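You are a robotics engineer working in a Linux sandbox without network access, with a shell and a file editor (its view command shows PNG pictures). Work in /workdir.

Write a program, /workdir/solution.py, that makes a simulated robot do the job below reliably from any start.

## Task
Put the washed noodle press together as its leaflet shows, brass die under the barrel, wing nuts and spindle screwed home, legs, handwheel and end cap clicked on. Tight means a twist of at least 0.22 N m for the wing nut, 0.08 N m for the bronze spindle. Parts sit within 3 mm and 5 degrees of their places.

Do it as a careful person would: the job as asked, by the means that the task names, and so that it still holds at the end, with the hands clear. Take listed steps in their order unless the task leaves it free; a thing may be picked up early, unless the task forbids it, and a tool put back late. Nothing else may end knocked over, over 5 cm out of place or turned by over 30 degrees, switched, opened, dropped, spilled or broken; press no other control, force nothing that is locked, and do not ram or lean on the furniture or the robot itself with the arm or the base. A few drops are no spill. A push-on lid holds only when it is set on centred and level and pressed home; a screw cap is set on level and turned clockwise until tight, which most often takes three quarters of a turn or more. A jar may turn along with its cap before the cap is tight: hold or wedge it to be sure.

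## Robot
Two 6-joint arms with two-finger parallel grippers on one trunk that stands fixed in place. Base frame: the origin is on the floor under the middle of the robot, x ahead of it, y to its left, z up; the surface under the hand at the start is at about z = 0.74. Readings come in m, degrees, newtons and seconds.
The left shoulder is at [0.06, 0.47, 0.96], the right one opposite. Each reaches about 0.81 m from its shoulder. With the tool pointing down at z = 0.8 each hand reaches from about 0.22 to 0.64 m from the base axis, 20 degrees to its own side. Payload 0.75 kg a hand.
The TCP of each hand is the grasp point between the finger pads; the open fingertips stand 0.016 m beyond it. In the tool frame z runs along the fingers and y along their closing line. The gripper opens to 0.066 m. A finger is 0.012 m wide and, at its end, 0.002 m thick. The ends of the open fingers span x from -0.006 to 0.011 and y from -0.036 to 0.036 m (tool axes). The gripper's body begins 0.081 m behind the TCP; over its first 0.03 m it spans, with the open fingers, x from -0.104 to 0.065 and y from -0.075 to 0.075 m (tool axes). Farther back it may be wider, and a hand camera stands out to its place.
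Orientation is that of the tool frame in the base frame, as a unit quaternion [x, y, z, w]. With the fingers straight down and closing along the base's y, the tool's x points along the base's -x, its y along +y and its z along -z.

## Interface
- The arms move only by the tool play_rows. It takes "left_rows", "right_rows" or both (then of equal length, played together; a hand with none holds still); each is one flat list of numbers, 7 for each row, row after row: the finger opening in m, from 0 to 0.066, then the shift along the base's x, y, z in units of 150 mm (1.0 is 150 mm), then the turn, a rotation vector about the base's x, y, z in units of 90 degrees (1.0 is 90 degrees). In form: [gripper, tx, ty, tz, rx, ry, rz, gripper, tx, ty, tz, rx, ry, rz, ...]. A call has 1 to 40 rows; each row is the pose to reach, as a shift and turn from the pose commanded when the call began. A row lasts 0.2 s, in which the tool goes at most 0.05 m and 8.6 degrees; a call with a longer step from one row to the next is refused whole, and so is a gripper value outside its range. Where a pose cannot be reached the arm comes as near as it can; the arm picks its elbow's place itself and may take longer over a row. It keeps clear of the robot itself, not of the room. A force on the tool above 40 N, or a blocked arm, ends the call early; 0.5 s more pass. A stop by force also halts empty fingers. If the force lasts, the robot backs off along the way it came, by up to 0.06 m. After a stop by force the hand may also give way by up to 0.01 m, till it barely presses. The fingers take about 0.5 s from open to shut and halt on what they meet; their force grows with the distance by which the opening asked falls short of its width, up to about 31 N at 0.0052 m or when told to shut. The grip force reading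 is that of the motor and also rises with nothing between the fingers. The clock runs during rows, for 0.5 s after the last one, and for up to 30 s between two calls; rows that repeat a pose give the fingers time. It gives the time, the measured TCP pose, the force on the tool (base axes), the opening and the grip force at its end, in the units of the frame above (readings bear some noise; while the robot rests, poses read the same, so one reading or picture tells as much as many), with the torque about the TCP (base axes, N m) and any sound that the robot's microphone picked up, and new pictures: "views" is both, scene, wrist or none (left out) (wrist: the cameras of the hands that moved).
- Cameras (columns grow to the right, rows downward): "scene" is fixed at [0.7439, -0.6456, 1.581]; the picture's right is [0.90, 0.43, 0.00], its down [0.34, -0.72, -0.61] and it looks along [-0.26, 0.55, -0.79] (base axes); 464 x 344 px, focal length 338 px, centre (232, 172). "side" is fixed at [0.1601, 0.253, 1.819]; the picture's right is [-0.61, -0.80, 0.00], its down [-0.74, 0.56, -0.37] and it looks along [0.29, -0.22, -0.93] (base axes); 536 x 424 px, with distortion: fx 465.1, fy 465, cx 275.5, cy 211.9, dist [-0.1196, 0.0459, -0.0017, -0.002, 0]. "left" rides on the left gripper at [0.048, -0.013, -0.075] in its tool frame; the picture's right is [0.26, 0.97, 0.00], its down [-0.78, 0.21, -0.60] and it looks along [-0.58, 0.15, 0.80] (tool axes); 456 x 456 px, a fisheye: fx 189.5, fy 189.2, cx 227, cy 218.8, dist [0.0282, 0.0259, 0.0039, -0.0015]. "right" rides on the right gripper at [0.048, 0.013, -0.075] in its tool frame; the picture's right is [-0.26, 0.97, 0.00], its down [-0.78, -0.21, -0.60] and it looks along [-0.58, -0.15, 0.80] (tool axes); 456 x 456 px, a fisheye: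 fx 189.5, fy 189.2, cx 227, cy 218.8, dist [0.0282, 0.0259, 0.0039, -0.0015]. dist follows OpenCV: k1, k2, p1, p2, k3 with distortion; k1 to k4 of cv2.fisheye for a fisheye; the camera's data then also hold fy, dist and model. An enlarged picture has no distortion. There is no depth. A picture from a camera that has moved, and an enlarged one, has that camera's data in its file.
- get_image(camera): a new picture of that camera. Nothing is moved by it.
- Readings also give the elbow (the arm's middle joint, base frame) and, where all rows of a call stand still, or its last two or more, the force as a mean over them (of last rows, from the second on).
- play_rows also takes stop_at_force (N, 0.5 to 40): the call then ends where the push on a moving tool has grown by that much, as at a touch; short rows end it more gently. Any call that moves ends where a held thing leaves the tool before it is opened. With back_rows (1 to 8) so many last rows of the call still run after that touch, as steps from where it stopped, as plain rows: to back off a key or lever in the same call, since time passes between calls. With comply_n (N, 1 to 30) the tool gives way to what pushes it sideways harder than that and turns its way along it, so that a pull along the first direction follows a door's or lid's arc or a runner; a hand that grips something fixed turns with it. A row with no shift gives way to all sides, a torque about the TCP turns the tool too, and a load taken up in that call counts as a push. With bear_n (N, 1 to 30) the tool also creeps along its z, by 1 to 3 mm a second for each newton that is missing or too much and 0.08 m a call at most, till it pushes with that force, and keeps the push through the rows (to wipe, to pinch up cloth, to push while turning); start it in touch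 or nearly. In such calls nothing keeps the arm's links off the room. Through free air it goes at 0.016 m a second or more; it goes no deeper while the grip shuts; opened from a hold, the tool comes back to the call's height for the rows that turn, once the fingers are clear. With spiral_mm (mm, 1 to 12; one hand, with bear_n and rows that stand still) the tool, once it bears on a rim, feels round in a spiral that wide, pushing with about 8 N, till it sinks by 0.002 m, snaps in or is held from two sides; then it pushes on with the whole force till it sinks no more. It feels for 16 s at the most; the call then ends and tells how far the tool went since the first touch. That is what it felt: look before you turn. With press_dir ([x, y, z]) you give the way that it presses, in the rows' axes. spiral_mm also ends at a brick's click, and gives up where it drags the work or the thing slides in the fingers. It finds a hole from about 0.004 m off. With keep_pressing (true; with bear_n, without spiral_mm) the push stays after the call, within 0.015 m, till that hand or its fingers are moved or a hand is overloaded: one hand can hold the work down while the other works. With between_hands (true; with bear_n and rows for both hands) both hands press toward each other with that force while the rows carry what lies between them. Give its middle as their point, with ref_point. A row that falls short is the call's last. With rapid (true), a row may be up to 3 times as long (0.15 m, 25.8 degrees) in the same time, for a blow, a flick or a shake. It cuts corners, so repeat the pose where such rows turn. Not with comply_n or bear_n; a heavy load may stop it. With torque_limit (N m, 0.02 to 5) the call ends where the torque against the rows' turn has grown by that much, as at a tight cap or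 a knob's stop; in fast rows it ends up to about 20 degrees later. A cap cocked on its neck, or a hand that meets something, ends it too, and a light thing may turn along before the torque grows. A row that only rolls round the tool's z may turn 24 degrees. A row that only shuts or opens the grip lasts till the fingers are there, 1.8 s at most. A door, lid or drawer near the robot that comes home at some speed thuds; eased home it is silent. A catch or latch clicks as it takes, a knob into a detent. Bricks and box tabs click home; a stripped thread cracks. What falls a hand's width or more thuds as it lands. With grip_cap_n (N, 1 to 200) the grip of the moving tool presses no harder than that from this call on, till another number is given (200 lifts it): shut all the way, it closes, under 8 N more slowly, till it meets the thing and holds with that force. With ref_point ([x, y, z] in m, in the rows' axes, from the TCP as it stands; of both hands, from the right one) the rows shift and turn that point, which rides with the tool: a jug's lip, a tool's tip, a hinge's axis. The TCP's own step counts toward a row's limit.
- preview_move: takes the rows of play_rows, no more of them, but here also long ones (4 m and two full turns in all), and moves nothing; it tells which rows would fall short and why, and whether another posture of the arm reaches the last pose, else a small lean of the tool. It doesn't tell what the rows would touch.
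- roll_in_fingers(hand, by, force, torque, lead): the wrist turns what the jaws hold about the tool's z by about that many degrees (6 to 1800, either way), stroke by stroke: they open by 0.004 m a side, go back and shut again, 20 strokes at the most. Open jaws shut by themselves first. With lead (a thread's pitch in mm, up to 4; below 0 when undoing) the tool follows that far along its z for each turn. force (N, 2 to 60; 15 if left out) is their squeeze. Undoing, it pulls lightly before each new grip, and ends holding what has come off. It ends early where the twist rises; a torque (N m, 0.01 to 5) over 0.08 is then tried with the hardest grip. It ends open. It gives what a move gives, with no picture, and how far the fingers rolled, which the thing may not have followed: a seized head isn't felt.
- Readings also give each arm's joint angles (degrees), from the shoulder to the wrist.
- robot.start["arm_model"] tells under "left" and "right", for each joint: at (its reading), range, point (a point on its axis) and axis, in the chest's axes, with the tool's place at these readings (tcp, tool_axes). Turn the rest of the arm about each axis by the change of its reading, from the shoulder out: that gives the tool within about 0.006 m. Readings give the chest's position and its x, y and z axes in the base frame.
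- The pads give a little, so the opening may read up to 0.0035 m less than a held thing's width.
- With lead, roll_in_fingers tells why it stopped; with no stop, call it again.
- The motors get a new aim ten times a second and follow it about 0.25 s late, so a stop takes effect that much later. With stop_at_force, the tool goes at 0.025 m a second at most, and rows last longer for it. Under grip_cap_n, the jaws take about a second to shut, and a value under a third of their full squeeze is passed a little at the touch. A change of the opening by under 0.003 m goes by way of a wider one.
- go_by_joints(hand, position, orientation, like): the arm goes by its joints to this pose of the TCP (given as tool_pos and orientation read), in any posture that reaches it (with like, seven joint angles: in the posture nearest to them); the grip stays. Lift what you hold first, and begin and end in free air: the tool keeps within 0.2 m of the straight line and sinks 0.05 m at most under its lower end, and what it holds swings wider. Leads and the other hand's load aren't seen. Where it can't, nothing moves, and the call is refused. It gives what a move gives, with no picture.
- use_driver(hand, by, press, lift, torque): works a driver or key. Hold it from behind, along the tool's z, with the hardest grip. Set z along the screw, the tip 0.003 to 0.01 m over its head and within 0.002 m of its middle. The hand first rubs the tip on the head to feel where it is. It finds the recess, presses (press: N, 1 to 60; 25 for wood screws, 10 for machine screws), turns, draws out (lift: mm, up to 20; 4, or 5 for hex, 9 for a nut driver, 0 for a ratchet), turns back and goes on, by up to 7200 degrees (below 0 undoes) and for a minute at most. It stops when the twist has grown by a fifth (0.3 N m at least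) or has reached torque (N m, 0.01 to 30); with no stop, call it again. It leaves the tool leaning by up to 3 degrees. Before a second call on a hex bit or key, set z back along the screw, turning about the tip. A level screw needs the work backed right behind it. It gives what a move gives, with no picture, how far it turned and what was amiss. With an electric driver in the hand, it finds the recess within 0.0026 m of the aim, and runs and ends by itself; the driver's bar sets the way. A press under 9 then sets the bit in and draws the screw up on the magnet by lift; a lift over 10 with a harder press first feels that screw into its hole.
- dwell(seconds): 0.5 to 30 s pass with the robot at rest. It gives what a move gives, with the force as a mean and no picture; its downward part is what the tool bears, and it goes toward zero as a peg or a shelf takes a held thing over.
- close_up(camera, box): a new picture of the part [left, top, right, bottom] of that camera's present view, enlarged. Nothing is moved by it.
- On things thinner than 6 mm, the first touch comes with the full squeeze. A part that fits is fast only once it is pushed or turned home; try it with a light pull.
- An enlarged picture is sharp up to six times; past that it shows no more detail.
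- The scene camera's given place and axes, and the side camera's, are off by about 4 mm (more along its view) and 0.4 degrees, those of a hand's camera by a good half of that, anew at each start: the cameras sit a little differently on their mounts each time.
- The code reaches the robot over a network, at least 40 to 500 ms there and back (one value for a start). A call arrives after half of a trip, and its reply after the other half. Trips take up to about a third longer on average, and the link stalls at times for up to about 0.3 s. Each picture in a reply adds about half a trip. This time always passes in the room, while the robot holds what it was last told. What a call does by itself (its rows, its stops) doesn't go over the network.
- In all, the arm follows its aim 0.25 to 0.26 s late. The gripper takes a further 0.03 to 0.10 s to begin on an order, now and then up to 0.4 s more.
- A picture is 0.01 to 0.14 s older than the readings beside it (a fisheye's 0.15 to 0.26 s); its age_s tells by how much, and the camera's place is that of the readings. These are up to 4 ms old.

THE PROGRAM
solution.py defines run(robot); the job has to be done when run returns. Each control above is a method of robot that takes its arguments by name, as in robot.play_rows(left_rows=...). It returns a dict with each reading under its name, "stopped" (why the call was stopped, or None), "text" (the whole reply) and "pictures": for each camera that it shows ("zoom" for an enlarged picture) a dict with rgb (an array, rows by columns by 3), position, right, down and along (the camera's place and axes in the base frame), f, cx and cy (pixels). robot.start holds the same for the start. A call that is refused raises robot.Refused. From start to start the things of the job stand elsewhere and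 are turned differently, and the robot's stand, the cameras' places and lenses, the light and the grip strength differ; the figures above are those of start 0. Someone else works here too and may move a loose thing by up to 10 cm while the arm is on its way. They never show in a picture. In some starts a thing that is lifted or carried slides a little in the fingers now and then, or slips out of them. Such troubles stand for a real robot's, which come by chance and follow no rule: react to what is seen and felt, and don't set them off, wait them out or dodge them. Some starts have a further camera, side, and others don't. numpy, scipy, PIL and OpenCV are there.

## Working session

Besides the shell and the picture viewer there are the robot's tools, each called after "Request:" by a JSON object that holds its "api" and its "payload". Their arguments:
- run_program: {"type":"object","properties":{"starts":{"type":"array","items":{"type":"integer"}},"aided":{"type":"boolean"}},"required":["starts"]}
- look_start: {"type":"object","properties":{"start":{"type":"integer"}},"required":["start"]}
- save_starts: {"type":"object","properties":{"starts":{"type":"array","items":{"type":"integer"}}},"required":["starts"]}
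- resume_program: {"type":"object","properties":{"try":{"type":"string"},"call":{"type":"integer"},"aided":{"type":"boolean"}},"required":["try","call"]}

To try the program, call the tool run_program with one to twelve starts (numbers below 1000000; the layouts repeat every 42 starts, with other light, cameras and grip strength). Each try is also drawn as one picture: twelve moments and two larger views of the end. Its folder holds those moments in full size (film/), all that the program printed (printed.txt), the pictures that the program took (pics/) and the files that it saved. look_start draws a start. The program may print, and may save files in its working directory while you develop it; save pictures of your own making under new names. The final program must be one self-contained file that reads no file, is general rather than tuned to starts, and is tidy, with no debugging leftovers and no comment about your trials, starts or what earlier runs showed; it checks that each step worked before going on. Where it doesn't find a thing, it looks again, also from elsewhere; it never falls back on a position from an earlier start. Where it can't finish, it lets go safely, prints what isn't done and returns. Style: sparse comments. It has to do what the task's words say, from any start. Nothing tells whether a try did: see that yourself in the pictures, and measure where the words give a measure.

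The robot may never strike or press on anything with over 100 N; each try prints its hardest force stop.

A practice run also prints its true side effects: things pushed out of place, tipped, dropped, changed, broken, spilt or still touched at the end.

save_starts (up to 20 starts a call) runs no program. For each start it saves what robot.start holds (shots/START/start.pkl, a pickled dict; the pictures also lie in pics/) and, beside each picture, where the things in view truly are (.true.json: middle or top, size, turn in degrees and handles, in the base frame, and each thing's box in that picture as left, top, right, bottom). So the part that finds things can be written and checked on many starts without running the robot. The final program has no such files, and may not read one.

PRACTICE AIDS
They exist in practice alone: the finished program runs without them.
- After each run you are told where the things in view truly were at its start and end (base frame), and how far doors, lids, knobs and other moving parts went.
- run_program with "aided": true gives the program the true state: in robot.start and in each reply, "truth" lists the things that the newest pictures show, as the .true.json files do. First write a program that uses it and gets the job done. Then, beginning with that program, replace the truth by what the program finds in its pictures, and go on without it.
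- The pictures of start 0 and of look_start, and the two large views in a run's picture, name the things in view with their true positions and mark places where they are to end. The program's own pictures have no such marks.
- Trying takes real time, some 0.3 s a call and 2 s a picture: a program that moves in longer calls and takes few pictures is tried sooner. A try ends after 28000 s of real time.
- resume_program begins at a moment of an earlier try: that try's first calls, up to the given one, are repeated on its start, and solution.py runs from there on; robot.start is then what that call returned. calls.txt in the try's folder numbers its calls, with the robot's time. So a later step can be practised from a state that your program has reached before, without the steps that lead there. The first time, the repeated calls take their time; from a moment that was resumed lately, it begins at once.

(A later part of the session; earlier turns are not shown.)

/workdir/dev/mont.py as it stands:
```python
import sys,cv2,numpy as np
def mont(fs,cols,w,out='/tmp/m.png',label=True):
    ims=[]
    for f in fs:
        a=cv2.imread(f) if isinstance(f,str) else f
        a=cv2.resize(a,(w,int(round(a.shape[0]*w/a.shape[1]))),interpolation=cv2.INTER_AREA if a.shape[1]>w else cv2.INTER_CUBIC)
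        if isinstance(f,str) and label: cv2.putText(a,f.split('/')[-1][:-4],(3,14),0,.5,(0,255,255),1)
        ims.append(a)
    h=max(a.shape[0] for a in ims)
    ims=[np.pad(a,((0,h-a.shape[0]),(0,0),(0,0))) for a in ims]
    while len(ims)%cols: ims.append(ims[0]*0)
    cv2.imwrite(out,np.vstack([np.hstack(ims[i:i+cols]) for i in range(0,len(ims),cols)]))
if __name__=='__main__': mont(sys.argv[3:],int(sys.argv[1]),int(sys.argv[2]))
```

```bash
cd /workdir; cat dev/lg.py; ls runs | tail -15; grep -n "" runs/034_start2/log.txt | tail -75 | cut -c1-170
```

```text
import sys,re
# compact log view: lg.py run [from_step [to_step]]
L=open(f'/workdir/runs/{sys.argv[1]}/log.txt').read().split('\n'); a=int(sys.argv[2]) if len(sys.argv)>2 else -1; b=int(sys.argv[3]) if len(sys.argv)>3 else 99
st=-1; buf=''
for l in L:
    m=re.search(r'=== STEP (\d+)',l)
    if m: st=int(m[1])
    if not a<=st<=b or re.search(r' (locate|feel|host|STATE|found|sought|above|load) ',l): continue
    w=l.split()
    if len(w)>2 and w[2]=='stroke': buf=f'{w[0]} S{float(w[3]):.0f} w{float(w[5]):.0f}/{float(w[6]):.0f} m{w[9]} '+' '.join(w[10:]); continue
    if len(w)>2 and w[2]=='watch' and buf: buf+=f' q{w[3]} '+' '.join(w[5:8]); continue
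    if len(w)>2 and w[2] in('gain','turned') and buf: print(buf,w[2][0],*w[3:5]); buf=''; continue
    print(l[:170])
031_start13
032_start13
033_start8
034_start10
034_start11
034_start13
034_start14
034_start16
034_start18
034_start2
034_start4
034_start6
034_start7
034_start8
034_start9
414:492 1012s load 2.07 -6.00 27.74
415:494 1013s sought 0.45 0
416:494 1013s feel 0.45 101 [0.8 0.2 0.2 2.5 3.0 3.3]
417:499 1026s sought 0.51 2
418:499 1026s feel 0.60 98 [-0.7 -0.0 -2.1 -1.0 -9.3 -3.4]
419:499 1026s locate 0.58 911 [0.8 0.3 -1.6 0.1 0.4 0.7]
420:499 1026s host 0.57 103 [-0.4 -0.7 0.4]
421:499 1026s hover [-2.0 -1.5 -19.0 -6.3 7.3 -3.9] -3.70
422:503 1030s feel 0.60 95 [0.2 -0.0 -0.2 0.3 0.6 0.3]
423:503 1030s locate 0.60 987 [0.1 0.2 -1.2 0.2 0.3 0.4]
424:503 1030s host 0.57 137 [-0.1 -0.1 0.2]
425:503 1030s hover [-1.2 -0.2 -12.8 0.2 -0.3 0.0] -3.25
426:504 1033s above [0.5 2.1 10.3 0.3 -0.2 0.1]
427:505 1035s above [1.1 0.3 10.8 0.2 -0.5 0.1]
428:506 1036s above [0.8 0.0 9.0 0.2 -0.3 0.1]
429:507 1038s lowered -1.50 [2.7 1.8 6.6 0.9 -1.1 0.1]
430:508 1040s seek 1.20 [0.6 0.0 0.4 0.1 0.2 -0.1] [-17.6, -17.7, -2.4]
431:509 1042s seek 1.59 [-0.9 -1.3 -1.7 -0.2 0.0 -0.1] [23.2, 21.2, 3.9]
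432:510 1044s lowered -1.50 [0.2 0.1 4.1 0.4 -0.3 -0.2]
433:510 1044s inside 4.12 False
434:513 1045s feel 0.62 95 [0.2 -0.0 -0.3 0.1 -0.0 0.0]
435:513 1045s locate 0.62 910 [-0.6 -1.0 -0.1 0.2 -0.0 0.1]
436:513 1045s host 0.61 94 [-0.3 -0.1 0.5]
437:513 1045s seen at [-1.4 -2.2 4.0 0.6 -0.5 -0.2]
438:513 1045s TROUBLE Setback('it did not go in') put<set_down<advance<complete
439:519 1053s feel 0.61 91 [-0.1 -0.1 0.1 0.1 -0.0 -0.2]
440:519 1053s locate 0.62 980 [-0.2 -0.5 -0.2 -0.0 -0.1 0.1]
441:519 1053s host 0.56 149 [-0.2 -0.2 0.4]
442:519 1053s hover [-1.2 0.1 -17.9 -0.1 0.5 -0.1] -3.27
443:523 1057s feel 0.59 96 [0.1 0.1 -0.2 0.0 0.1 0.1]
444:523 1057s locate 0.60 958 [-0.1 0.3 -0.2 0.1 0.0 0.0]
445:523 1057s host 0.53 127 [-0.3 -0.1 0.3]
446:523 1057s hover [0.4 -0.3 -11.8 0.0 -0.1 -0.0] -3.26
447:524 1060s above [0.9 0.3 11.4 0.3 -0.1 -0.1]
448:525 1061s above [0.8 0.4 10.6 0.2 -0.2 -0.1]
449:526 1062s above [0.4 0.3 8.4 0.2 -0.1 -0.1]
450:527 1064s lowered -1.50 [2.7 2.3 6.4 0.9 -1.2 -0.0]
451:528 1067s seek 1.20 [1.4 1.5 0.6 -0.1 0.3 0.1] [-8.3, -8.8, 1.7]
452:529 1068s seek 1.59 [-1.0 -1.8 -1.6 -0.2 0.1 -0.0] [17.6, 16.2, 5.2]
453:530 1070s lowered -1.50 [-0.3 -0.1 4.0 0.3 -0.5 -0.0]
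454:530 1070s inside 4.03 False
455:533 1071s feel 0.60 99 [0.2 0.0 -0.3 0.1 -0.2 0.2]
456:533 1071s locate 0.62 910 [-0.4 -0.1 -0.1 0.1 -0.1 -0.0]
457:533 1071s host 0.63 99 [-0.3 -0.1 0.5]
458:533 1071s seen at [-1.7 -2.5 4.2 0.7 -0.7 -0.3]
459:533 1071s TROUBLE Setback('it did not go in') put<set_down<advance<complete
460:535 1076s TROUBLE Stuck('there is no place to set the wing nut down') replan<set_down<advance<complete
461:537 1080s TROUBLE Stuck('there is no place to set the wing nut down') replan<set_down<advance<complete
462:539 1083s TROUBLE Stuck('there is no place to set the wing nut down') replan<set_down<advance<complete
463:541 1086s TROUBLE Stuck('there is no place to set the wing nut down') replan<set_down<advance<complete
464:543 1089s TROUBLE Stuck('there is no place to set the wing nut down') replan<set_down<advance<complete
465:545 1092s TROUBLE Stuck('there is no place to set the wing nut down') replan<set_down<advance<complete
466:547 1095s TROUBLE Stuck('there is no place to set the wing nut down') replan<set_down<advance<complete
467:549 1098s TROUBLE Stuck('there is no place to set the wing nut down') replan<set_down<advance<complete
468:551 1101s TROUBLE Stuck('there is no place to set the wing nut down') replan<set_down<advance<complete
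469:553 1104s TROUBLE Stuck('there is no place to set the wing nut down') replan<set_down<advance<complete
470:555 1108s TROUBLE Stuck('there is no place to set the wing nut down') replan<set_down<advance<complete
471:557 1111s TROUBLE Stuck('there is no place to set the wing nut down') replan<set_down<advance<complete
472:559 1114s TROUBLE Stuck('there is no place to set the wing nut down') replan<set_down<advance<complete
473:561 1117s TROUBLE Stuck('there is no place to set the wing nut down') replan<set_down<advance<complete
474:561 1117s FAIL Traceback (most recent call last):
475:  File "/workdir/dev/lib.py", line 75, in dev_run
476:    job=Job(robot); job.assemble()
477:                    ~~~~~~~~~~~~^^
478:  File "/workdir/src/i_job.py", line 132, in assemble
479:    self.work()
480:    ~~~~~~~~~^^
481:  File "/workdir/src/i_job.py", line 139, in work
482:    self.complete(self.todo[0])
483:    ~~~~~~~~~~~~~^^^^^^^^^^^^^^
484:  File "/workdir/src/i_job.py", line 126, in complete
485:    raise Setback(f"the {seat.name} could not be put in place")
486:lib.Setback: the wing nut could not be put in place
487:
488:568 1128s   >> stopped in row 2 (right hand): the force on the tool changed by as much as was asked; the commanded pose now lies on the row's line, as far along as th
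```

```bash
cd /workdir; cat dev/s26.py; cat dev/lib.py
```

```text
from s23 import *
old=Shape().round(0,10,9,bore=4.55)
for s in(-1,1):
    old.slab(3.2,18.4,5.5,1.7,at=(s*13.2,0),spacing=1.1)
    for a in(-1,1): old.line((s*18.6,a*1.6,4),(s*18.6,a*1.6,17.5),12).line((s*7.8,a*1.6,11),(s*7.8,a*1.6,17.5),6)
ims=[]
for s in (2,4,6,7,8,9,10,13,14,16,18):
  run=f'034_start{s}'
  for step in(12,13):
    if not os.path.exists(f'/workdir/runs/{run}/state_{step}.pkl'): continue
    job,_,c0,_=load_state(f'/workdir/runs/{run}/state_{step}.pkl'); nx=f'/workdir/runs/{run}/state_{step+1}.pkl'; c1=load_state(nx)[2] if os.path.exists(nx) else 9999
    for w in log(run):
        n=int(w[0])
        if not c0<=n<=c1: continue
        if w[2]=='PLAN': hand=w[5]; arm=[a for a in job.arms if a.hand==hand][0]
        if w[2]=='width': wd=float(w[3])*MM
        if w[2]!='seen': continue
        vs=[View(pic(run,n-1)),View(pic(run,n))]; tool=arm.true_of(vs[0].given@inv(mount_given(hand))); seat=job.todo[0]
        for v in vs: v.pose=tool@arm.mount; v.blockers=hand_bodies(tool,wd+2*MM,1.5*MM)
        rest=[t for t in job.scene.things if t.fitted]; blob=[(SHAPES['stand'],seat.pose,0)]
        f=fit_camera(vs,[t.body for t in rest],tool,spread_of(2,.5),blob); tb=job.scene.named('table')[0]
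        g=fit_body(vs[:1],tb.shape,tb.pose,spread_of([.6,.6,.3],0),job.scene.covers(tb)+blob); v=vs[0]; d=(tb.pose-g.pose)[:3,3]; v.pose=shifted(v.pose,d); v.blockers=[(a,shifted(b,d),c) for a,b,c in v.blockers]
        seen=np.array([float(x.strip('[]')) for x in w[4:7]]); T0=shifted(seat.pose,seen*MM); out=''
        for sh in(old,SHAPES['nut']):
            F=[fit_body([v],sh,spin(T0,a),spread_of(1,[1.5,1.5,5]),job.scene.covers(),most=50) for a in np.arange(0,np.pi,10*DEG)]; f=max(F,key=lambda f:f.quality*np.sqrt(f.count))
            for k in range(3): f=fit_body([v],sh,f.pose,spread_of(1.5,2),job.scene.covers(),most=50)
            out+=f'  q{f.quality:.2f} n{f.count} {(f.pose-seat.pose)[:3,3]/MM}'
        print(s,n,f'w{wd/MM:.0f}',seen,out)
import pickle,sys,glob,os,time,traceback
class Dev:
    calls=0; n=0; t=0; job=None; shots=True; trace=[]
    def call(s,name,args,reply):
        s.calls+=1; s.t=reply.get('t',s.t)
        txt=reply['text']
        for line in txt.split('\n'):
            if any(w in line.lower() for w in('heard','stopped','reach')): s.note('  >>',line[:160])
        if 'truth' in reply: s.truth=reply['truth']
    def note(s,*a,quiet=False):
        f=lambda x: '['+' '.join(f'{v:.3f}' if np.abs(x).max()<1 and len(x)<3 else f'{v:.1f}' for v in x)+']' if isinstance(x,np.ndarray) else f'{x:.2f}' if isinstance(x,(float,np.floating)) else str(x)
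        open('log.txt','a').write(f'{s.calls} {s.t:.0f}s '+' '.join(map(f,a))+'\n')
    last=99; skip=()
    def trouble(s,e):
        tb=traceback.extract_tb(e.__traceback__); s.note('TROUBLE',repr(e)[:90],'<'.join(f.name for f in tb[::-1][:4]))
    def step(s,job):
        k=19-len(job.todo)
        while k in s.skip: job.todo.pop(0); k+=1
        save_state(job,k)
        if k>=s.last: raise Done()
        s.note('=== STEP',k,job.todo[0].name)
    def show(s,name,views,bodies):
        if not s.shots: return
        os.makedirs('dbg',exist_ok=True)
        for k,v in enumerate(views): cv2.imwrite(f'dbg/{s.calls:04d}_{name}{k}.jpg',draw(v,bodies,1.3))
        pickle.dump(([ (v.rgb,{k:x for k,x in v.__dict__.items() if k not in('rgb','_slopes','blockers')},[(SNAME.get(id(b[0])),)+b[1:] for b in v.blockers]) for v in views],[(SNAME.get(id(b[0])),b[1]) for b in bodies]),open(f'dbg/{s.calls:04d}_{name}.pkl','wb')) if os.environ.get('KEEP') else None
DEV=Dev()
class Done(Exception): pass
for _f in sorted(glob.glob('/workdir/src/[a-z]_*.py')): exec(compile(open(_f).read(),_f,'exec'))
UNITS=np.array([MM]*3+[DEG]*3)
ALLSH={**SHAPES,'f-':FINGER_SHAPES[-1],'f+':FINGER_SHAPES[1],'body':BODY_SHAPE,'limb':LIMB}; SNAME={id(v):k for k,v in ALLSH.items()}
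np.set_printoptions(suppress=True,linewidth=200,precision=2)
from mont import mont
def draw(v,bodies,scale=1.5,others=(),im=None,col=(0,0,255)):
    if im is None: im=cv2.resize(v.rgb[:,:,::-1],None,fx=scale,fy=scale,interpolation=cv2.INTER_CUBIC)
    for s,T in bodies:
        P,D=v.visible_edges(s,T,[(o,p,-.12*MM) for o,p in bodies if p is not T]+list(others))
        if not len(P): continue
        for u in (v.project(P)+.5)*scale-.5: cv2.circle(im,tuple(int(round(a*8)) for a in u),7,col,-1,cv2.LINE_AA,3)
    return im
def readpose(r,h): return frame(r[h+'_tool_pos'],Rotation.from_quat(r[h+'_orientation']).as_matrix())
SH={'left':np.array([.06,.47,.96]),'right':np.array([.06,-.47,.96])}
class Pk(pickle.Pickler):
    def persistent_id(s,o):
        if isinstance(o,Shape): return ('s',SNAME[id(o)])
        if isinstance(o,Kind): return ('k',o.name)
        if o is getattr(s,'robot',s): return ('r',0)
class Un(pickle.Unpickler):
    def persistent_load(s,p): return ALLSH[p[1]] if p[0]=='s' else KINDS[p[1]] if p[0]=='k' else s.robot
def save_state(job,k):
    sc=job.scene; keep=sc.apart,sc.height,sc.bare; sc.apart,sc.height,sc.bare=[a.astype(np.float16) for a in keep]
    pics=job.link.last.pop('pictures',None)
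    with open(f'state_{k}.pkl','wb') as f: p=Pk(f); p.robot=job.link.robot; p.dump((job,k,DEV.calls,DEV.t))
    sc.apart,sc.height,sc.bare=keep; DEV.note('STATE',k,'call',DEV.calls)
def upgrade(job):
    job.scene.__dict__.setdefault('daring',0.)
    for k,v in dict(carry=None,lost=None,todo=[],shut_in=[]).items(): job.__dict__.setdefault(k,v)
    for t in job.scene.things:
        t.__dict__.setdefault('faintest',t.kind.faintest if t.kind else 0); t.__dict__.setdefault('quality',0.); t.__dict__.setdefault('refuted',[])
    for a in job.arms: a.__dict__.setdefault('load',0.); a.__dict__.setdefault('strength',MOST_LIFT)
    return job
def load_state(path,robot=None):
    with open(path,'rb') as f: u=Un(f); u.robot=robot; job,k,calls,t=u.load()
    sc=job.scene; sc.apart,sc.height,sc.bare=[a.astype(np.float32) for a in (sc.apart,sc.height,sc.bare)]
    return upgrade(job),k,calls,t
def dev_run(robot,last=99,resume=None,extra=None,skip=()):
    t0=time.time(); DEV.last,DEV.skip=last,skip; msg='ok'
    try:
        if resume:
            job,first,DEV.calls,DEV.t=load_state(resume,robot); job.link.last.update(robot.start)
            for a in job.active: a.resync()
            if extra: extra(job)
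            job.work()
        else:
            job=Job(robot); job.assemble()
        save_state(job,19); job.stand_down()
    except Done: msg='done'
    except Exception as e:
        DEV.note('FAIL',traceback.format_exc()); msg='FAIL '+repr(e)[:100]
        if isinstance(e,Setback): job.stand_down()
    print(msg,f'calls {DEV.calls} t {DEV.t:.0f} real {time.time()-t0:.0f} cpu {time.process_time():.0f}')
```

```bash
cd /workdir/dev; sed -i "s/if w\[2\]=='PLAN': hand=w\[5\];/if w[2]=='PLAN': hand=[x for x in w if x in HANDS][0];/" s26.py; OMP_NUM_THREADS=1 timeout 550 python3 s26.py
```

```text
2 513 w16 [-1.4 -2.2  4. ]   q0.59 n95 [-1.78 -2.35  4.14]  q0.74 n63 [ 0.11 -0.48  0.36]
2 533 w16 [-1.7 -2.5  4.2]   q0.61 n96 [-2.05 -2.38  4.4 ]  q0.67 n65 [-0.43 -0.86  1.14]
4 508 w17 [0.7 0.4 0.3]   q0.46 n110 [0.74 0.55 0.43]  q0.59 n85 [-1.06 -0.57  0.44]
4 716 w17 [ 0.   0.1 -0.2]   q0.51 n120 [ 0.55  0.23 -0.55]  q0.73 n85 [-0.91 -0.52  0.11]
6 471 w17 [1.1 0.8 4. ]   q0.54 n86 [2.47 1.64 3.51]  q0.64 n57 [-0.81  0.09  5.2 ]
6 492 w17 [ 0.  -0.5  3.2]   q0.52 n81 [-3.28 -3.13  6.26]  q0.53 n59 [-0.25 -1.14  2.72]
6 545 w17 [ 0.5 -0.9  5.5]   q0.49 n96 [ 1.92 -2.2   5.23]  q0.61 n72 [ 1.3  -2.05  4.61]
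6 565 w17 [-2.8  1.8  1.2]   q0.47 n101 [-2.37  1.14  1.63]  q0.58 n69 [-6.2   3.77  0.99]
6 870 w37 [ 1.4  0.4 -0.6]   q0.53 n154 [ 1.8   0.72 -0.77]  q0.69 n125 [-0.3  -0.26  0.09]
7 567 w16 [ 1.1 -0.5  7.3]   q0.61 n72 [ 0.9  -2.73  7.28]  q0.77 n45 [ 2.97 -2.29  4.72]
7 589 w16 [-2.6  0.1  4. ]   q0.51 n72 [-2.18 -0.68  3.33]  q0.67 n45 [-0.4  -0.59  1.59]
7 633 w16 [ 0.2 -1.6  0.1]   q0.56 n76 [ 0.55 -2.03  0.04]  q0.67 n53 [-1.39 -0.63  0.71]
7 950 w17 [ 0.2 -0.2  1.1]   q0.52 n114 [ 0.   -0.4   1.13]  q0.59 n88 [-0.12 -0.6   0.29]
8 557 w17 [ 1.1 -0.1  0.4]   q0.60 n104 [0.61 0.13 0.85]  q0.69 n73 [ 0.85 -0.07 -0.08]
8 810 w16 [-0.1 -0.1  0.4]   q0.64 n94 [-0.42 -0.6   0.62]  q0.76 n62 [ 0.64  0.63 -1.38]
9 723 w16 [ 0.7  0.9 -0.1]   q0.55 n88 [-0.13  0.59  0.41]  q0.75 n56 [ 1.11  1.12 -0.8 ]
9 1032 w16 [-0.  -0.3  0.3]   q0.58 n118 [ 0.15 -0.06 -0.12]  q0.74 n84 [-0.1  -0.32 -0.4 ]
10 502 w17 [ 0.9 -0.4  0. ]   q0.52 n123 [-0.07 -0.74  0.47]  q0.64 n91 [-0.74 -1.13  0.17]
10 740 w16 [0.6 0.7 0.2]   q0.51 n85 [ 1.78  1.98 -0.09]  q0.62 n57 [ 0.49  0.02 -0.32]
13 590 w16 [-2.4  0.4  3.9]   q0.66 n80 [-1.92 -0.47  3.17]  q0.80 n52 [ 0.08 -0.23  0.97]
13 608 w16 [-2.3  0.4  3.8]   q0.65 n80 [-1.91 -0.3   3.09]  q0.77 n54 [ 0.21 -0.14  0.89]
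14 639 w17 [ 0.2 -0.4  0.7]   q0.45 n103 [ 0.15 -0.21  0.43]  q0.56 n84 [-1.15  0.17  0.43]
14 935 w37 [-0.5  0.7  0.5]   q0.59 n156 [-0.62 -0.18  0.56]  q0.73 n117 [-0.41  0.02 -0.27]
16 670 w37 [ 2.2 -1.2 -0.9]   q0.60 n153 [ 1.2  -0.52 -1.38]  q0.66 n127 [ 0.41 -0.41  0.05]
16 920 w16 [-1.1  0.3  3.1]   q0.58 n117 [-1.76  0.69  3.97]  q0.73 n81 [-1.21  0.04  2.22]
16 938 w16 [-0.3  0.1  0.3]   q0.55 n114 [-0.12  0.19  0.25]  q0.71 n84 [-0.18 -0.09 -0.22]
18 483 w16 [2.3 1.8 6.9]   q0.62 n88 [2.82 2.19 5.86]  q0.72 n58 [3.77 3.55 4.08]
18 504 w16 [-2.  -1.6  3.5]   q0.60 n90 [-2.17 -1.8   3.65]  q0.64 n59 [-0.15  0.21  1.02]
```

```bash
cd /workdir; python3 dev/lg.py 034_start7 0 3 | cut -c1-150 | grep -v -E " (sight|at grasp|width|inspect) " | head -120
```

```text
36 67s === STEP 0 leg
36 67s PLAN leg left 8.94 seat tilt 50.00 [0.455 0.197] [0.595 -0.016]
52 108s hover [1.5 -1.5 -25.3 -0.5 0.1 -0.1] -1.51
56 112s hover [1.0 -1.8 -21.2 -0.7 -0.1 0.0] -1.50
60 115s hover [-1.2 0.2 -28.5 0.2 0.2 0.1] -1.48
64 120s lowered 10.00 [0.9 -1.0 14.9 -0.2 -0.5 -0.0]
65 122s seek 1.20 [-1.8 1.8 -8.2 0.4 0.7 -0.3] [13.5, -14.6, -10.9]
66 124s lowered -1.50 [0.2 -0.7 3.9 -0.1 -0.3 -0.1]
67 125s pressed 6 [-2.3, 1.2, 7.4]
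68 126s pressed 11 [0.1, 0.8, 9.7]
69 128s pressed 17 [15.8, -14.5, 13.1]
70 129s pressed 24 [17.8, -17.0, 18.4]
71 132s inside 3.91 False
71 132s TROUBLE Setback('it did not click') put<set_down<advance<complete
73 136s   >> stopped in row 5 (left hand): the force on the tool passed its limit at 40 N (the readings are from after the stop); the commanded pose i
74 136s TROUBLE Stopped('the left arm was stopped (stopped in row 5 (left hand): the force on the tool pas play<follow<line<regain
76 139s   >> stopped in row 5 (left hand): the force on the tool passed its limit at 40 N (the readings are from after the stop); the commanded pose i
77 140s TROUBLE Stopped('the left arm was stopped (stopped in row 5 (left hand): the force on the tool pas play<follow<line<regain
79 143s   >> stopped in row 7 (left hand): the force on the tool passed its limit at 40 N (the readings are from after the stop); the commanded pose i
80 144s TROUBLE Stopped('the left arm was stopped (stopped in row 7 (left hand): the force on the tool pas play<follow<line<regain
82 147s   >> stopped in row 4 (left hand): the force on the tool passed its limit at 40 N (the readings are from after the stop); the commanded pose i
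83 148s TROUBLE Stopped('the left arm was stopped (stopped in row 4 (left hand): the force on the tool pas play<follow<line<regain
85 151s   >> stopped in row 7 (left hand): the force on the tool passed its limit at 40 N (the readings are from after the stop); the commanded pose i
86 152s TROUBLE Stopped('the left arm was stopped (stopped in row 7 (left hand): the force on the tool pas play<follow<line<regain
88 155s   >> stopped in row 5 (left hand): the force on the tool passed its limit at 40 N (the readings are from after the stop); the commanded pose i
89 156s TROUBLE Stopped('the left arm was stopped (stopped in row 5 (left hand): the force on the tool pas play<follow<line<regain
91 160s   >> stopped in row 9 (left hand): the force on the tool passed its limit at 40 N (the readings are from after the stop); the commanded pose i
92 161s TROUBLE Stopped('the left arm was stopped (stopped in row 9 (left hand): the force on the tool pas play<follow<line<regain
94 164s   >> stopped in row 6 (left hand): the force on the tool passed its limit at 40 N (the readings are from after the stop); the commanded pose i
95 165s TROUBLE Stopped('the left arm was stopped (stopped in row 6 (left hand): the force on the tool pas play<follow<line<regain
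97 168s   >> stopped in row 9 (left hand): the force on the tool passed its limit at 40 N (the readings are from after the stop); the commanded pose i
98 169s TROUBLE Stopped('the left arm was stopped (stopped in row 9 (left hand): the force on the tool pas play<follow<line<regain
100 173s   >> stopped in row 7 (left hand): the force on the tool passed its limit at 40 N (the readings are from after the stop); the commanded pose 
101 174s TROUBLE Stopped('the left arm was stopped (stopped in row 7 (left hand): the force on the tool pas play<follow<line<regain
107 180s TROUBLE Setback('it has slid in the fingers') hover<put<set_down<advance
109 183s REPLAN True [0.370 -0.080]
113 190s hover [-0.6 -3.4 -12.5 2.3 -1.0 -0.1] -2.39
117 193s hover [0.2 -0.8 -8.7 0.2 -0.1 0.0] -2.27
119 197s lowered -1.50 [0.5 0.6 -0.9 0.1 -0.1 -0.2]
119 197s inside -0.90 False
121 201s PLAN leg right 5.56 seat tilt 40.00 [0.370 -0.080] [0.595 -0.016]
137 238s hover [-0.5 2.4 -27.8 0.2 1.3 0.5] -1.74
141 241s hover [-1.0 -0.3 -24.8 -0.4 0.4 -0.1] -1.68
145 246s lowered 10.00 [2.6 1.1 14.7 0.4 -0.8 0.2]
146 248s seek 1.20 [-1.2 -0.4 -8.1 -0.4 0.1 0.1] [-19.2, -16.9, 2.3]
147 250s lowered -1.50 [0.7 0.1 0.5 0.0 -0.4 0.2]
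148 251s   >> heard: snap
148 251s pressed 6 [8.6, 9.6, 6.7]
149 253s inside 0.45 True
154 258s === STEP 1 leg
154 258s PLAN leg left 4.59 seat tilt 35.00 [0.477 0.282] [0.598 0.056]
171 298s hover [-1.2 0.6 -28.0 -0.1 0.5 0.1] -1.92
175 301s hover [2.8 -2.5 -20.3 -0.7 -1.0 0.2] -1.93
179 304s hover [-1.3 0.1 -27.0 0.1 0.5 0.1] -1.94
182 309s lowered 10.00 [-0.0 0.9 9.6 -0.1 -0.0 0.1]
183 311s lowered -1.50 [0.5 0.5 0.7 0.1 -0.1 0.3]
184 312s   >> heard: snap
184 312s pressed 6 [6.1, -4.8, 7.8]
185 314s inside 0.71 True
190 318s === STEP 2 leg
190 318s PLAN leg left 3.04 seat tilt 20.00 [0.412 0.246] [0.436 -0.010]
205 346s hover [1.6 -0.3 -29.5 -0.6 -0.4 0.2] -2.53
209 350s hover [-0.3 0.1 -21.6 0.0 -0.1 -0.1] -2.53
211 353s lowered 10.00 [0.6 -1.1 14.2 -0.2 -0.1 -0.2]
212 355s seek 1.20 [-0.6 0.1 -4.0 0.1 0.3 -0.2] [14.4, -22.2, -7.8]
213 356s lowered -1.50 [0.2 -0.3 0.9 -0.3 -0.1 -0.1]
214 358s   >> heard: snap
214 358s pressed 6 [0.1, -0.4, 4.8]
215 359s inside 0.86 True
220 365s === STEP 3 leg
220 365s PLAN leg left 2.86 seat tilt 10.00 [0.417 0.372] [0.438 0.062]
235 392s hover [-0.0 0.3 -29.4 -0.5 0.3 0.4] -3.08
239 395s hover [0.2 0.1 -24.8 0.3 0.5 -0.1] -3.09
242 399s lowered 10.00 [-0.2 -1.2 10.8 0.2 -0.0 -0.0]
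243 401s lowered -1.50 [-0.1 -1.1 0.4 -0.0 -0.0 -0.1]
244 402s   >> heard: snap
244 402s pressed 6 [-6.3, 7.3, 5.1]
245 404s inside 0.44 True
```

```bash
cd /workdir; awk '$1>=36 && $1<=110' runs/034_start7/log.txt | cut -c1-150 | grep -v -E "stopped|TROUBLE" ; ls runs/034_start7/dbg | head -30; sed -n 60,80p runs/034_start7/calls.txt | cut -c1-260; echo; python3 dev/lg.py 034_start8 0 3 | cut -c1-150 | grep -v -E " (sight|at grasp|width|inspect) " | grep -B12 -A14 "did not click" | head -60
```

```text
36 67s locate 0.73 500 [-1.3 -0.2 -0.3 0.1 -0.3 0.1]
36 67s shut in [] ['leg', 'leg', 'leg']
36 67s STATE 0 call 36
36 67s === STEP 0 leg
36 67s PLAN leg left 8.94 seat tilt 50.00 [0.455 0.197] [0.595 -0.016]
40 89s sight leg 0.65 80 [-1.0 1.4 0.2 0.3 0.3 0.0]
43 94s sight leg 0.62 112 [0.0 -1.8 1.7 -1.5 0.3 -0.1]
44 95s at grasp [-0.5 -0.5 1.1 -0.1 -0.0 -0.0]
45 96s width 20.70 32.80
46 99s load 1.26 -3.45 32.23
48 100s feel 0.74 77 [-0.5 0.5 0.4 0.1 -0.6 -0.1]
52 108s sought 0.62 0
52 108s feel 0.62 50 [0.6 0.0 0.1 -0.0 0.5 0.1]
52 108s locate 0.71 496 [-1.2 1.1 -0.5 -0.1 -0.8 0.2]
52 108s host 0.69 260 [-0.0 0.1 -0.0]
52 108s hover [1.5 -1.5 -25.3 -0.5 0.1 -0.1] -1.51
56 112s feel 0.64 50 [0.2 -0.0 -0.2 -0.0 0.2 0.0]
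56 112s locate 0.69 496 [-0.2 0.2 0.1 -0.0 -0.2 0.0]
56 112s host 0.65 260 [0.0 0.1 0.0]
56 112s hover [1.0 -1.8 -21.2 -0.7 -0.1 0.0] -1.50
60 115s feel 0.61 51 [0.3 -0.0 -0.5 -0.0 0.2 0.1]
60 115s locate 0.69 466 [-0.3 0.2 -0.0 -0.1 -0.0 -0.0]
60 115s host 0.66 260 [-0.0 0.0 0.0]
60 115s hover [-1.2 0.2 -28.5 0.2 0.2 0.1] -1.48
61 117s above [-1.0 2.7 15.5 0.2 0.2 0.1]
62 118s above [-0.9 1.0 15.8 0.2 0.3 -0.2]
63 119s above [0.3 -0.2 16.2 -0.1 0.2 -0.1]
64 120s lowered 10.00 [0.9 -1.0 14.9 -0.2 -0.5 -0.0]
65 122s seek 1.20 [-1.8 1.8 -8.2 0.4 0.7 -0.3] [13.5, -14.6, -10.9]
66 124s lowered -1.50 [0.2 -0.7 3.9 -0.1 -0.3 -0.1]
67 125s pressed 6 [-2.3, 1.2, 7.4]
68 126s pressed 11 [0.1, 0.8, 9.7]
69 128s pressed 17 [15.8, -14.5, 13.1]
70 129s pressed 24 [17.8, -17.0, 18.4]
71 132s inside 3.91 False
107 180s sought 0.43 4
107 180s feel 0.66 53 [-7.0 0.1 9.0 0.2 -16.1 -0.3]
107 180s locate 0.69 461 [0.6 -2.0 0.2 -0.2 -0.3 -0.5]
107 180s host 0.68 260 [-0.1 0.1 0.1]
109 183s REPLAN True [0.370 -0.080]
0020_overlook0.jpg
0023_overlook0.jpg
0026_overlook0.jpg
0030_overlook0.jpg
0033_overlook0.jpg
0036_overlook0.jpg
0040_sight0.jpg
0043_sight0.jpg
0048_feel0.jpg
0052_feel0.jpg
0052_measure0.jpg
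0052_measure1.jpg
0056_feel0.jpg
0056_measure0.jpg
0056_measure1.jpg
0060_feel0.jpg
0060_measure0.jpg
0060_measure1.jpg
0107_feel0.jpg
0107_measure0.jpg
0107_measure1.jpg
0113_feel0.jpg
0113_measure0.jpg
0113_measure1.jpg
0117_feel0.jpg
0117_measure0.jpg
0117_measure1.jpg
0125_sight0.jpg
0128_sight0.jpg
0133_feel0.jpg
60 115.0 s get_image
61 116.6 s play_rows
62 117.7 s play_rows
63 118.7 s play_rows
64 120.1 s play_rows
65 121.9 s play_rows
66 123.5 s play_rows
67 125.0 s play_rows
68 126.4 s play_rows
69 127.8 s play_rows
70 129.2 s play_rows
71 132.4 s play_rows
72 133.8 s dwell
73 135.5 s play_rows
74 136.3 s go_by_joints
75 137.7 s dwell
76 139.3 s play_rows
77 140.1 s go_by_joints
78 141.5 s dwell
79 143.4 s play_rows
80 144.3 s go_by_joints

33 84s === STEP 0 leg
33 84s PLAN leg left 6.43 seat tilt 45.00 [0.453 0.194] [0.621 0.031]
50 130s hover [-0.0 0.5 -27.6 -1.0 -0.4 -0.2] -1.62
54 134s hover [1.0 -0.1 -24.3 0.2 0.0 -0.1] -1.69
56 139s lowered 10.00 [1.0 -1.0 14.4 -0.4 0.0 -0.0]
57 141s seek 1.20 [-2.4 1.2 -5.6 0.3 0.7 -0.2] [20.2, -18.7, -9.2]
58 143s lowered -1.50 [-0.0 -0.7 3.9 -0.0 -0.3 -0.2]
59 145s pressed 6 [-3.0, 3.5, 6.7]
60 146s pressed 11 [6.9, -6.1, 8.6]
61 148s pressed 17 [9.0, -5.1, 13.1]
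62 150s pressed 24 [0.5, -0.9, 17.5]
63 153s inside 3.87 False
63 153s TROUBLE Setback('it did not click') put<set_down<advance<complete
65 157s   >> stopped in row 6 (left hand): the force on the tool passed its limit at 40 N (the readings are from after the stop); the commanded pose i
66 158s TROUBLE Stopped('the left arm was stopped (stopped in row 6 (left hand): the force on the tool pas play<follow<line<regain
72 165s hover [-2.3 4.6 -30.7 1.3 1.4 -0.4] -1.67
76 170s hover [-0.9 1.1 -27.4 0.2 0.5 0.4] -1.67
78 174s lowered 10.00 [0.6 -0.8 13.4 0.2 -0.2 -0.4]
79 176s lowered -1.50 [-0.5 -0.0 -0.2 -0.1 -0.3 -0.2]
80 178s   >> heard: snap
80 178s pressed 6 [1.6, 0.2, 7.6]
81 180s inside -0.22 True
86 186s === STEP 1 leg
86 186s PLAN leg left 3.47 seat tilt 30.00 [0.481 0.246] [0.609 0.102]
101 218s hover [-1.3 -0.4 -26.1 -0.4 0.1 1.3] -2.21
105 222s hover [-0.2 0.6 -26.1 -0.1 0.1 0.1] -2.21
109 229s lowered 10.00 [0.4 -1.3 8.4 0.2 -0.1 0.0]
```

```bash
cd /workdir; python3 dev/lg.py 034_start16 15 16 | cut -c1-150 | grep -v -E " (at grasp|width) " | head -170
```

```text
1584 2985s === STEP 15 handwheel
1584 2985s PLAN handwheel right 14.88 rest tilt 5.00 [0.508 -0.201] [0.320 -0.060]
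1589 3006s sight handwheel 0.71 260 [-1.0 -0.8 1.2 -0.1 0.1 -0.0]
1592 3010s sight handwheel 0.67 260 [-0.0 -0.1 -0.2 -0.1 -0.0 -0.0]
1601 3023s hover [-0.6 0.6 -14.3 0.3 -0.7 0.5] -4.73
1605 3027s hover [0.4 0.6 -8.9 0.4 -0.3 -0.0] -4.75
1607 3030s lowered -1.50 [0.5 0.7 1.3 0.2 -0.1 0.2]
1607 3030s inside 1.35 False
1609 3034s PLAN handwheel left 4.00 seat tilt 20.00 [0.320 -0.060] [0.529 0.142]
1614 3054s sight handwheel 0.74 260 [0.3 -0.7 0.3 -0.1 -0.1 -0.0]
1617 3057s sight handwheel 0.72 260 [0.1 0.1 0.2 -0.1 0.0 -0.0]
1626 3072s hover [0.3 1.3 -42.0 0.1 -0.0 0.1] -4.44
1630 3075s hover [-0.6 -0.4 -39.1 -0.2 0.0 0.0] -4.44
1632 3080s lowered 23.00 [0.1 -0.1 23.3 -0.2 -0.1 0.2]
1633 3083s   >> heard: snap
1633 3083s lowered -1.50 [0.9 -0.2 -0.1 -0.1 -0.1 -0.2]
1633 3083s inside -0.09 True
1638 3087s inspect handwheel 0.76 260 [-0.1 -0.2 -0.3 -0.0 -0.3 0.0]
1638 3087s === STEP 16 end cap
1638 3087s PLAN end cap left 7.64 seat tilt 20.00 [0.382 -0.006] [0.529 0.142]
1641 3097s sight end cap 0.66 95 [0.5 -1.0 -1.1 0.7 -0.1 0.0]
1644 3101s sight end cap 0.65 91 [-0.2 -0.1 -0.4 0.3 -0.1 0.0]
1653 3115s hover [0.4 -0.4 -29.0 0.1 0.3 -0.4] -4.50
1657 3118s hover [-0.1 0.3 -22.4 0.1 0.3 -0.0] -4.47
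1661 3124s lowered 6.00 [-0.0 0.1 9.5 0.0 -0.2 -0.1]
1662 3126s seek 1.20 [0.3 -0.2 -4.1 0.2 0.3 -0.1] [19.1, -13.1, 3.3]
1663 3128s lowered -1.50 [-0.0 -0.2 2.1 -0.5 -0.5 0.1]
1664 3129s pressed 6 [1.2, 0.1, 7.0]
1665 3131s   >> heard: snap
1665 3131s pressed 11 [6.8, -4.4, 15.7]
1666 3133s   >> heard: pop
1666 3133s inside 2.12 False
1666 3133s TROUBLE Setback('it did not click') put<set_down<advance<complete
1672 3139s hover [0.1 -0.3 -24.8 0.3 -0.1 -0.0] -4.47
1676 3142s hover [-0.3 -0.4 -18.2 -0.2 0.0 -0.1] -4.45
1680 3149s lowered 6.00 [1.0 -0.1 8.8 0.0 -0.2 0.1]
1681 3150s lowered -1.50 [0.5 -0.4 1.2 -0.3 -0.6 0.2]
1682 3152s pressed 6 [1.2, -2.1, 9.8]
1683 3153s pressed 11 [8.8, -6.4, 18.9]
1684 3155s pressed 17 [-1.8, 1.8, 15.0]
1685 3156s pressed 24 [9.0, -6.9, 27.7]
1686 3160s inside 1.18 False
1686 3160s TROUBLE Setback('it did not click') put<set_down<advance<complete
1688 3164s REPLAN True [0.320 -0.080]
1692 3172s hover [1.3 -0.3 -13.3 -0.2 -1.1 0.1] -3.36
1696 3174s hover [-0.5 0.9 -8.6 0.1 -0.1 -0.0] -3.36
1700 3180s lowered -1.50 [0.6 -0.1 -0.5 -0.2 -0.2 0.1]
1700 3180s inside -0.51 False
1702 3183s PLAN end cap left 7.40 seat tilt 20.00 [0.320 -0.080] [0.529 0.142]
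1705 3186s sight end cap 0.59 92 [0.2 -0.5 -1.4 0.3 0.2 0.1]
1708 3190s sight end cap 0.68 92 [-0.0 0.1 -0.2 0.2 0.2 0.0]
1717 3203s hover [1.1 0.2 -26.7 0.0 0.2 -0.2] -4.53
1721 3206s hover [1.0 0.2 -20.1 0.0 0.1 -0.2] -4.52
1725 3212s lowered 6.00 [-0.3 -0.3 9.6 -0.1 -0.2 0.2]
1726 3214s seek 1.20 [-0.3 0.1 -1.9 0.2 0.2 0.1] [8.4, -6.4, -0.9]
1727 3215s lowered -1.50 [0.6 -0.1 0.9 -0.0 -0.1 0.2]
1728 3217s pressed 6 [5.6, -3.7, 12.3]
1729 3218s   >> heard: snap
1729 3218s pressed 11 [8.4, -6.2, 15.7]
1730 3220s   >> heard: pop
1730 3220s inside 0.87 False
1730 3220s TROUBLE Setback('it did not click') put<set_down<advance<complete
1736 3226s hover [-0.4 0.2 -23.7 -0.6 0.2 -0.2] -4.49
1740 3230s hover [0.1 0.0 -21.8 0.0 -0.0 -0.1] -4.51
1744 3236s lowered 6.00 [0.5 -0.9 7.3 -0.2 -0.2 -0.2]
1745 3238s lowered -1.50 [0.8 -1.1 0.3 -0.3 -0.2 -0.2]
1746 3239s pressed 6 [1.2, -0.7, 8.7]
1747 3241s pressed 11 [-1.4, 0.2, 11.2]
1748 3242s pressed 17 [-6.3, 5.5, 11.7]
1749 3244s pressed 24 [13.8, -8.9, 28.9]
1750 3247s   >> heard: snap
1750 3247s inside 0.30 True
1751 3248s   >> heard: pop
1752 3250s TROUBLE Setback('its catch has come open') advance<complete
1753 3252s PLAN end cap left 4.45 seat tilt 25.00 [0.529 0.142] [0.529 0.142]
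1756 3255s sight end cap 0.67 94 [0.5 -0.5 1.0 0.1 0.1 0.0]
1759 3259s sight end cap 0.66 91 [0.8 -0.4 0.2 0.0 0.1 0.0]
1768 3268s hover [0.4 1.3 -27.8 0.1 -0.3 -0.2] -4.77
1772 3272s hover [-0.8 -0.9 -23.0 -0.4 0.2 0.2] -4.79
1776 3278s lowered 6.00 [0.7 0.1 5.4 0.2 0.0 0.1]
1777 3279s lowered -1.50 [1.2 -0.3 1.9 -0.0 -0.2 -0.0]
1778 3281s pressed 6 [-9.9, 7.4, 2.5]
1779 3282s pressed 11 [4.1, -2.0, 14.8]
1780 3284s pressed 17 [-4.9, 4.5, 12.9]
1781 3285s pressed 24 [3.6, -1.4, 20.7]
1782 3288s inside 1.89 False
1782 3288s TROUBLE Setback('it did not click') put<set_down<advance<complete
1788 3295s hover [0.2 -0.4 -25.8 0.2 -0.1 -0.1] -4.79
1792 3298s hover [-1.3 -0.5 -19.4 -0.2 0.2 0.3] -4.78
1796 3304s lowered 6.00 [0.7 0.0 6.8 0.0 -0.3 0.0]
1797 3306s lowered -1.50 [1.3 -1.0 0.7 -0.4 -0.6 -0.2]
1798 3308s   >> heard: snap
1798 3308s pressed 6 [-0.3, 1.8, 8.5]
1799 3309s   >> heard: pop
1799 3309s inside 0.74 False
1799 3309s TROUBLE Setback('it did not click') put<set_down<advance<complete
1801 3313s REPLAN True [0.320 -0.080]
1805 3321s hover [-0.0 0.7 -14.1 -0.9 -0.4 0.1] -3.35
1809 3324s hover [-0.0 0.6 -10.4 0.2 0.1 -0.1] -3.40
1811 3328s lowered -1.50 [0.6 -0.4 -0.1 -0.3 -0.2 0.1]
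1811 3328s inside -0.09 False
1813 3332s PLAN end cap left 7.40 seat tilt 20.00 [0.320 -0.080] [0.529 0.142]
1816 3336s sight end cap 0.62 91 [0.6 -1.9 -0.3 0.2 0.1 -0.0]
1819 3340s sight end cap 0.66 91 [-0.0 0.2 -0.6 0.1 0.1 0.0]
1828 3354s hover [0.1 -0.0 -26.7 -0.3 0.5 -0.2] -4.51
1832 3357s hover [-0.0 -0.8 -20.6 -0.2 0.0 -0.2] -4.49
1836 3363s lowered 6.00 [0.6 0.6 9.3 -0.1 -0.4 0.2]
1837 3364s lowered -1.50 [0.7 -0.7 0.3 -0.3 -0.5 0.0]
1838 3366s pressed 6 [3.1, -1.9, 11.0]
1839 3367s pressed 11 [9.0, -5.5, 17.0]
1840 3369s   >> heard: snap
1840 3369s pressed 17 [1.0, -0.6, 15.5]
1841 3371s   >> heard: pop
1841 3371s inside 0.33 False
1841 3371s TROUBLE Setback('it did not click') put<set_down<advance<complete
1847 3378s hover [-0.5 -0.7 -25.7 -0.2 -0.2 -0.2] -4.50
1851 3381s hover [-0.0 -0.3 -20.9 -0.1 -0.2 0.0] -4.51
1853 3385s lowered 6.00 [-0.5 0.3 9.7 -0.2 -0.1 0.0]
1854 3387s seek 1.20 [0.0 0.1 -0.5 -0.1 0.1 -0.1] [15.0, -11.3, 2.2]
1855 3389s seek 1.67 [-0.1 -0.1 -2.0 0.1 -0.2 0.1] [-10.1, 8.2, -3.2]
1856 3390s lowered -1.50 [0.8 -0.3 0.4 -0.4 -0.0 0.0]
1857 3392s   >> heard: snap
1857 3392s pressed 6 [-3.1, 1.9, 6.2]
1858 3393s   >> heard: pop
1858 3393s inside 0.45 False
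1858 3393s TROUBLE Setback('it did not click') put<set_down<advance<complete
1860 3397s REPLAN True [0.320 -0.080]
1864 3405s hover [1.2 0.7 -13.7 -0.0 -0.9 0.5] -3.39
1868 3408s hover [-0.0 -0.2 -8.6 0.2 -0.5 -0.1] -3.41
1870 3412s lowered -1.50 [-0.2 -0.9 -0.5 -0.2 0.1 0.2]
1870 3412s inside -0.52 False
1872 3415s PLAN end cap left 7.40 seat tilt 20.00 [0.320 -0.080] [0.529 0.142]
1875 3418s sight end cap 0.64 94 [-0.5 -1.5 -1.0 0.3 0.2 0.1]
1878 3422s sight end cap 0.65 92 [0.1 -0.0 -0.7 0.2 0.1 0.1]
1887 3436s hover [0.0 0.6 -27.2 -0.3 0.6 -0.1] -4.51
1891 3439s hover [0.0 0.9 -20.8 -0.2 0.1 -0.1] -4.48
1895 3445s lowered 6.00 [0.5 0.3 7.3 0.1 -0.1 0.1]
1896 3447s lowered -1.50 [0.2 -0.0 1.2 -0.1 -0.4 -0.1]
1897 3448s pressed 6 [1.3, -0.3, 7.5]
1898 3450s   >> heard: snap
1898 3450s pressed 11 [8.4, -4.6, 15.8]
1899 3452s inside 1.24 True
1904 3456s inspect end cap 0.75 93 [0.0 -0.1 0.3 0.6 1.1 0.0]
```

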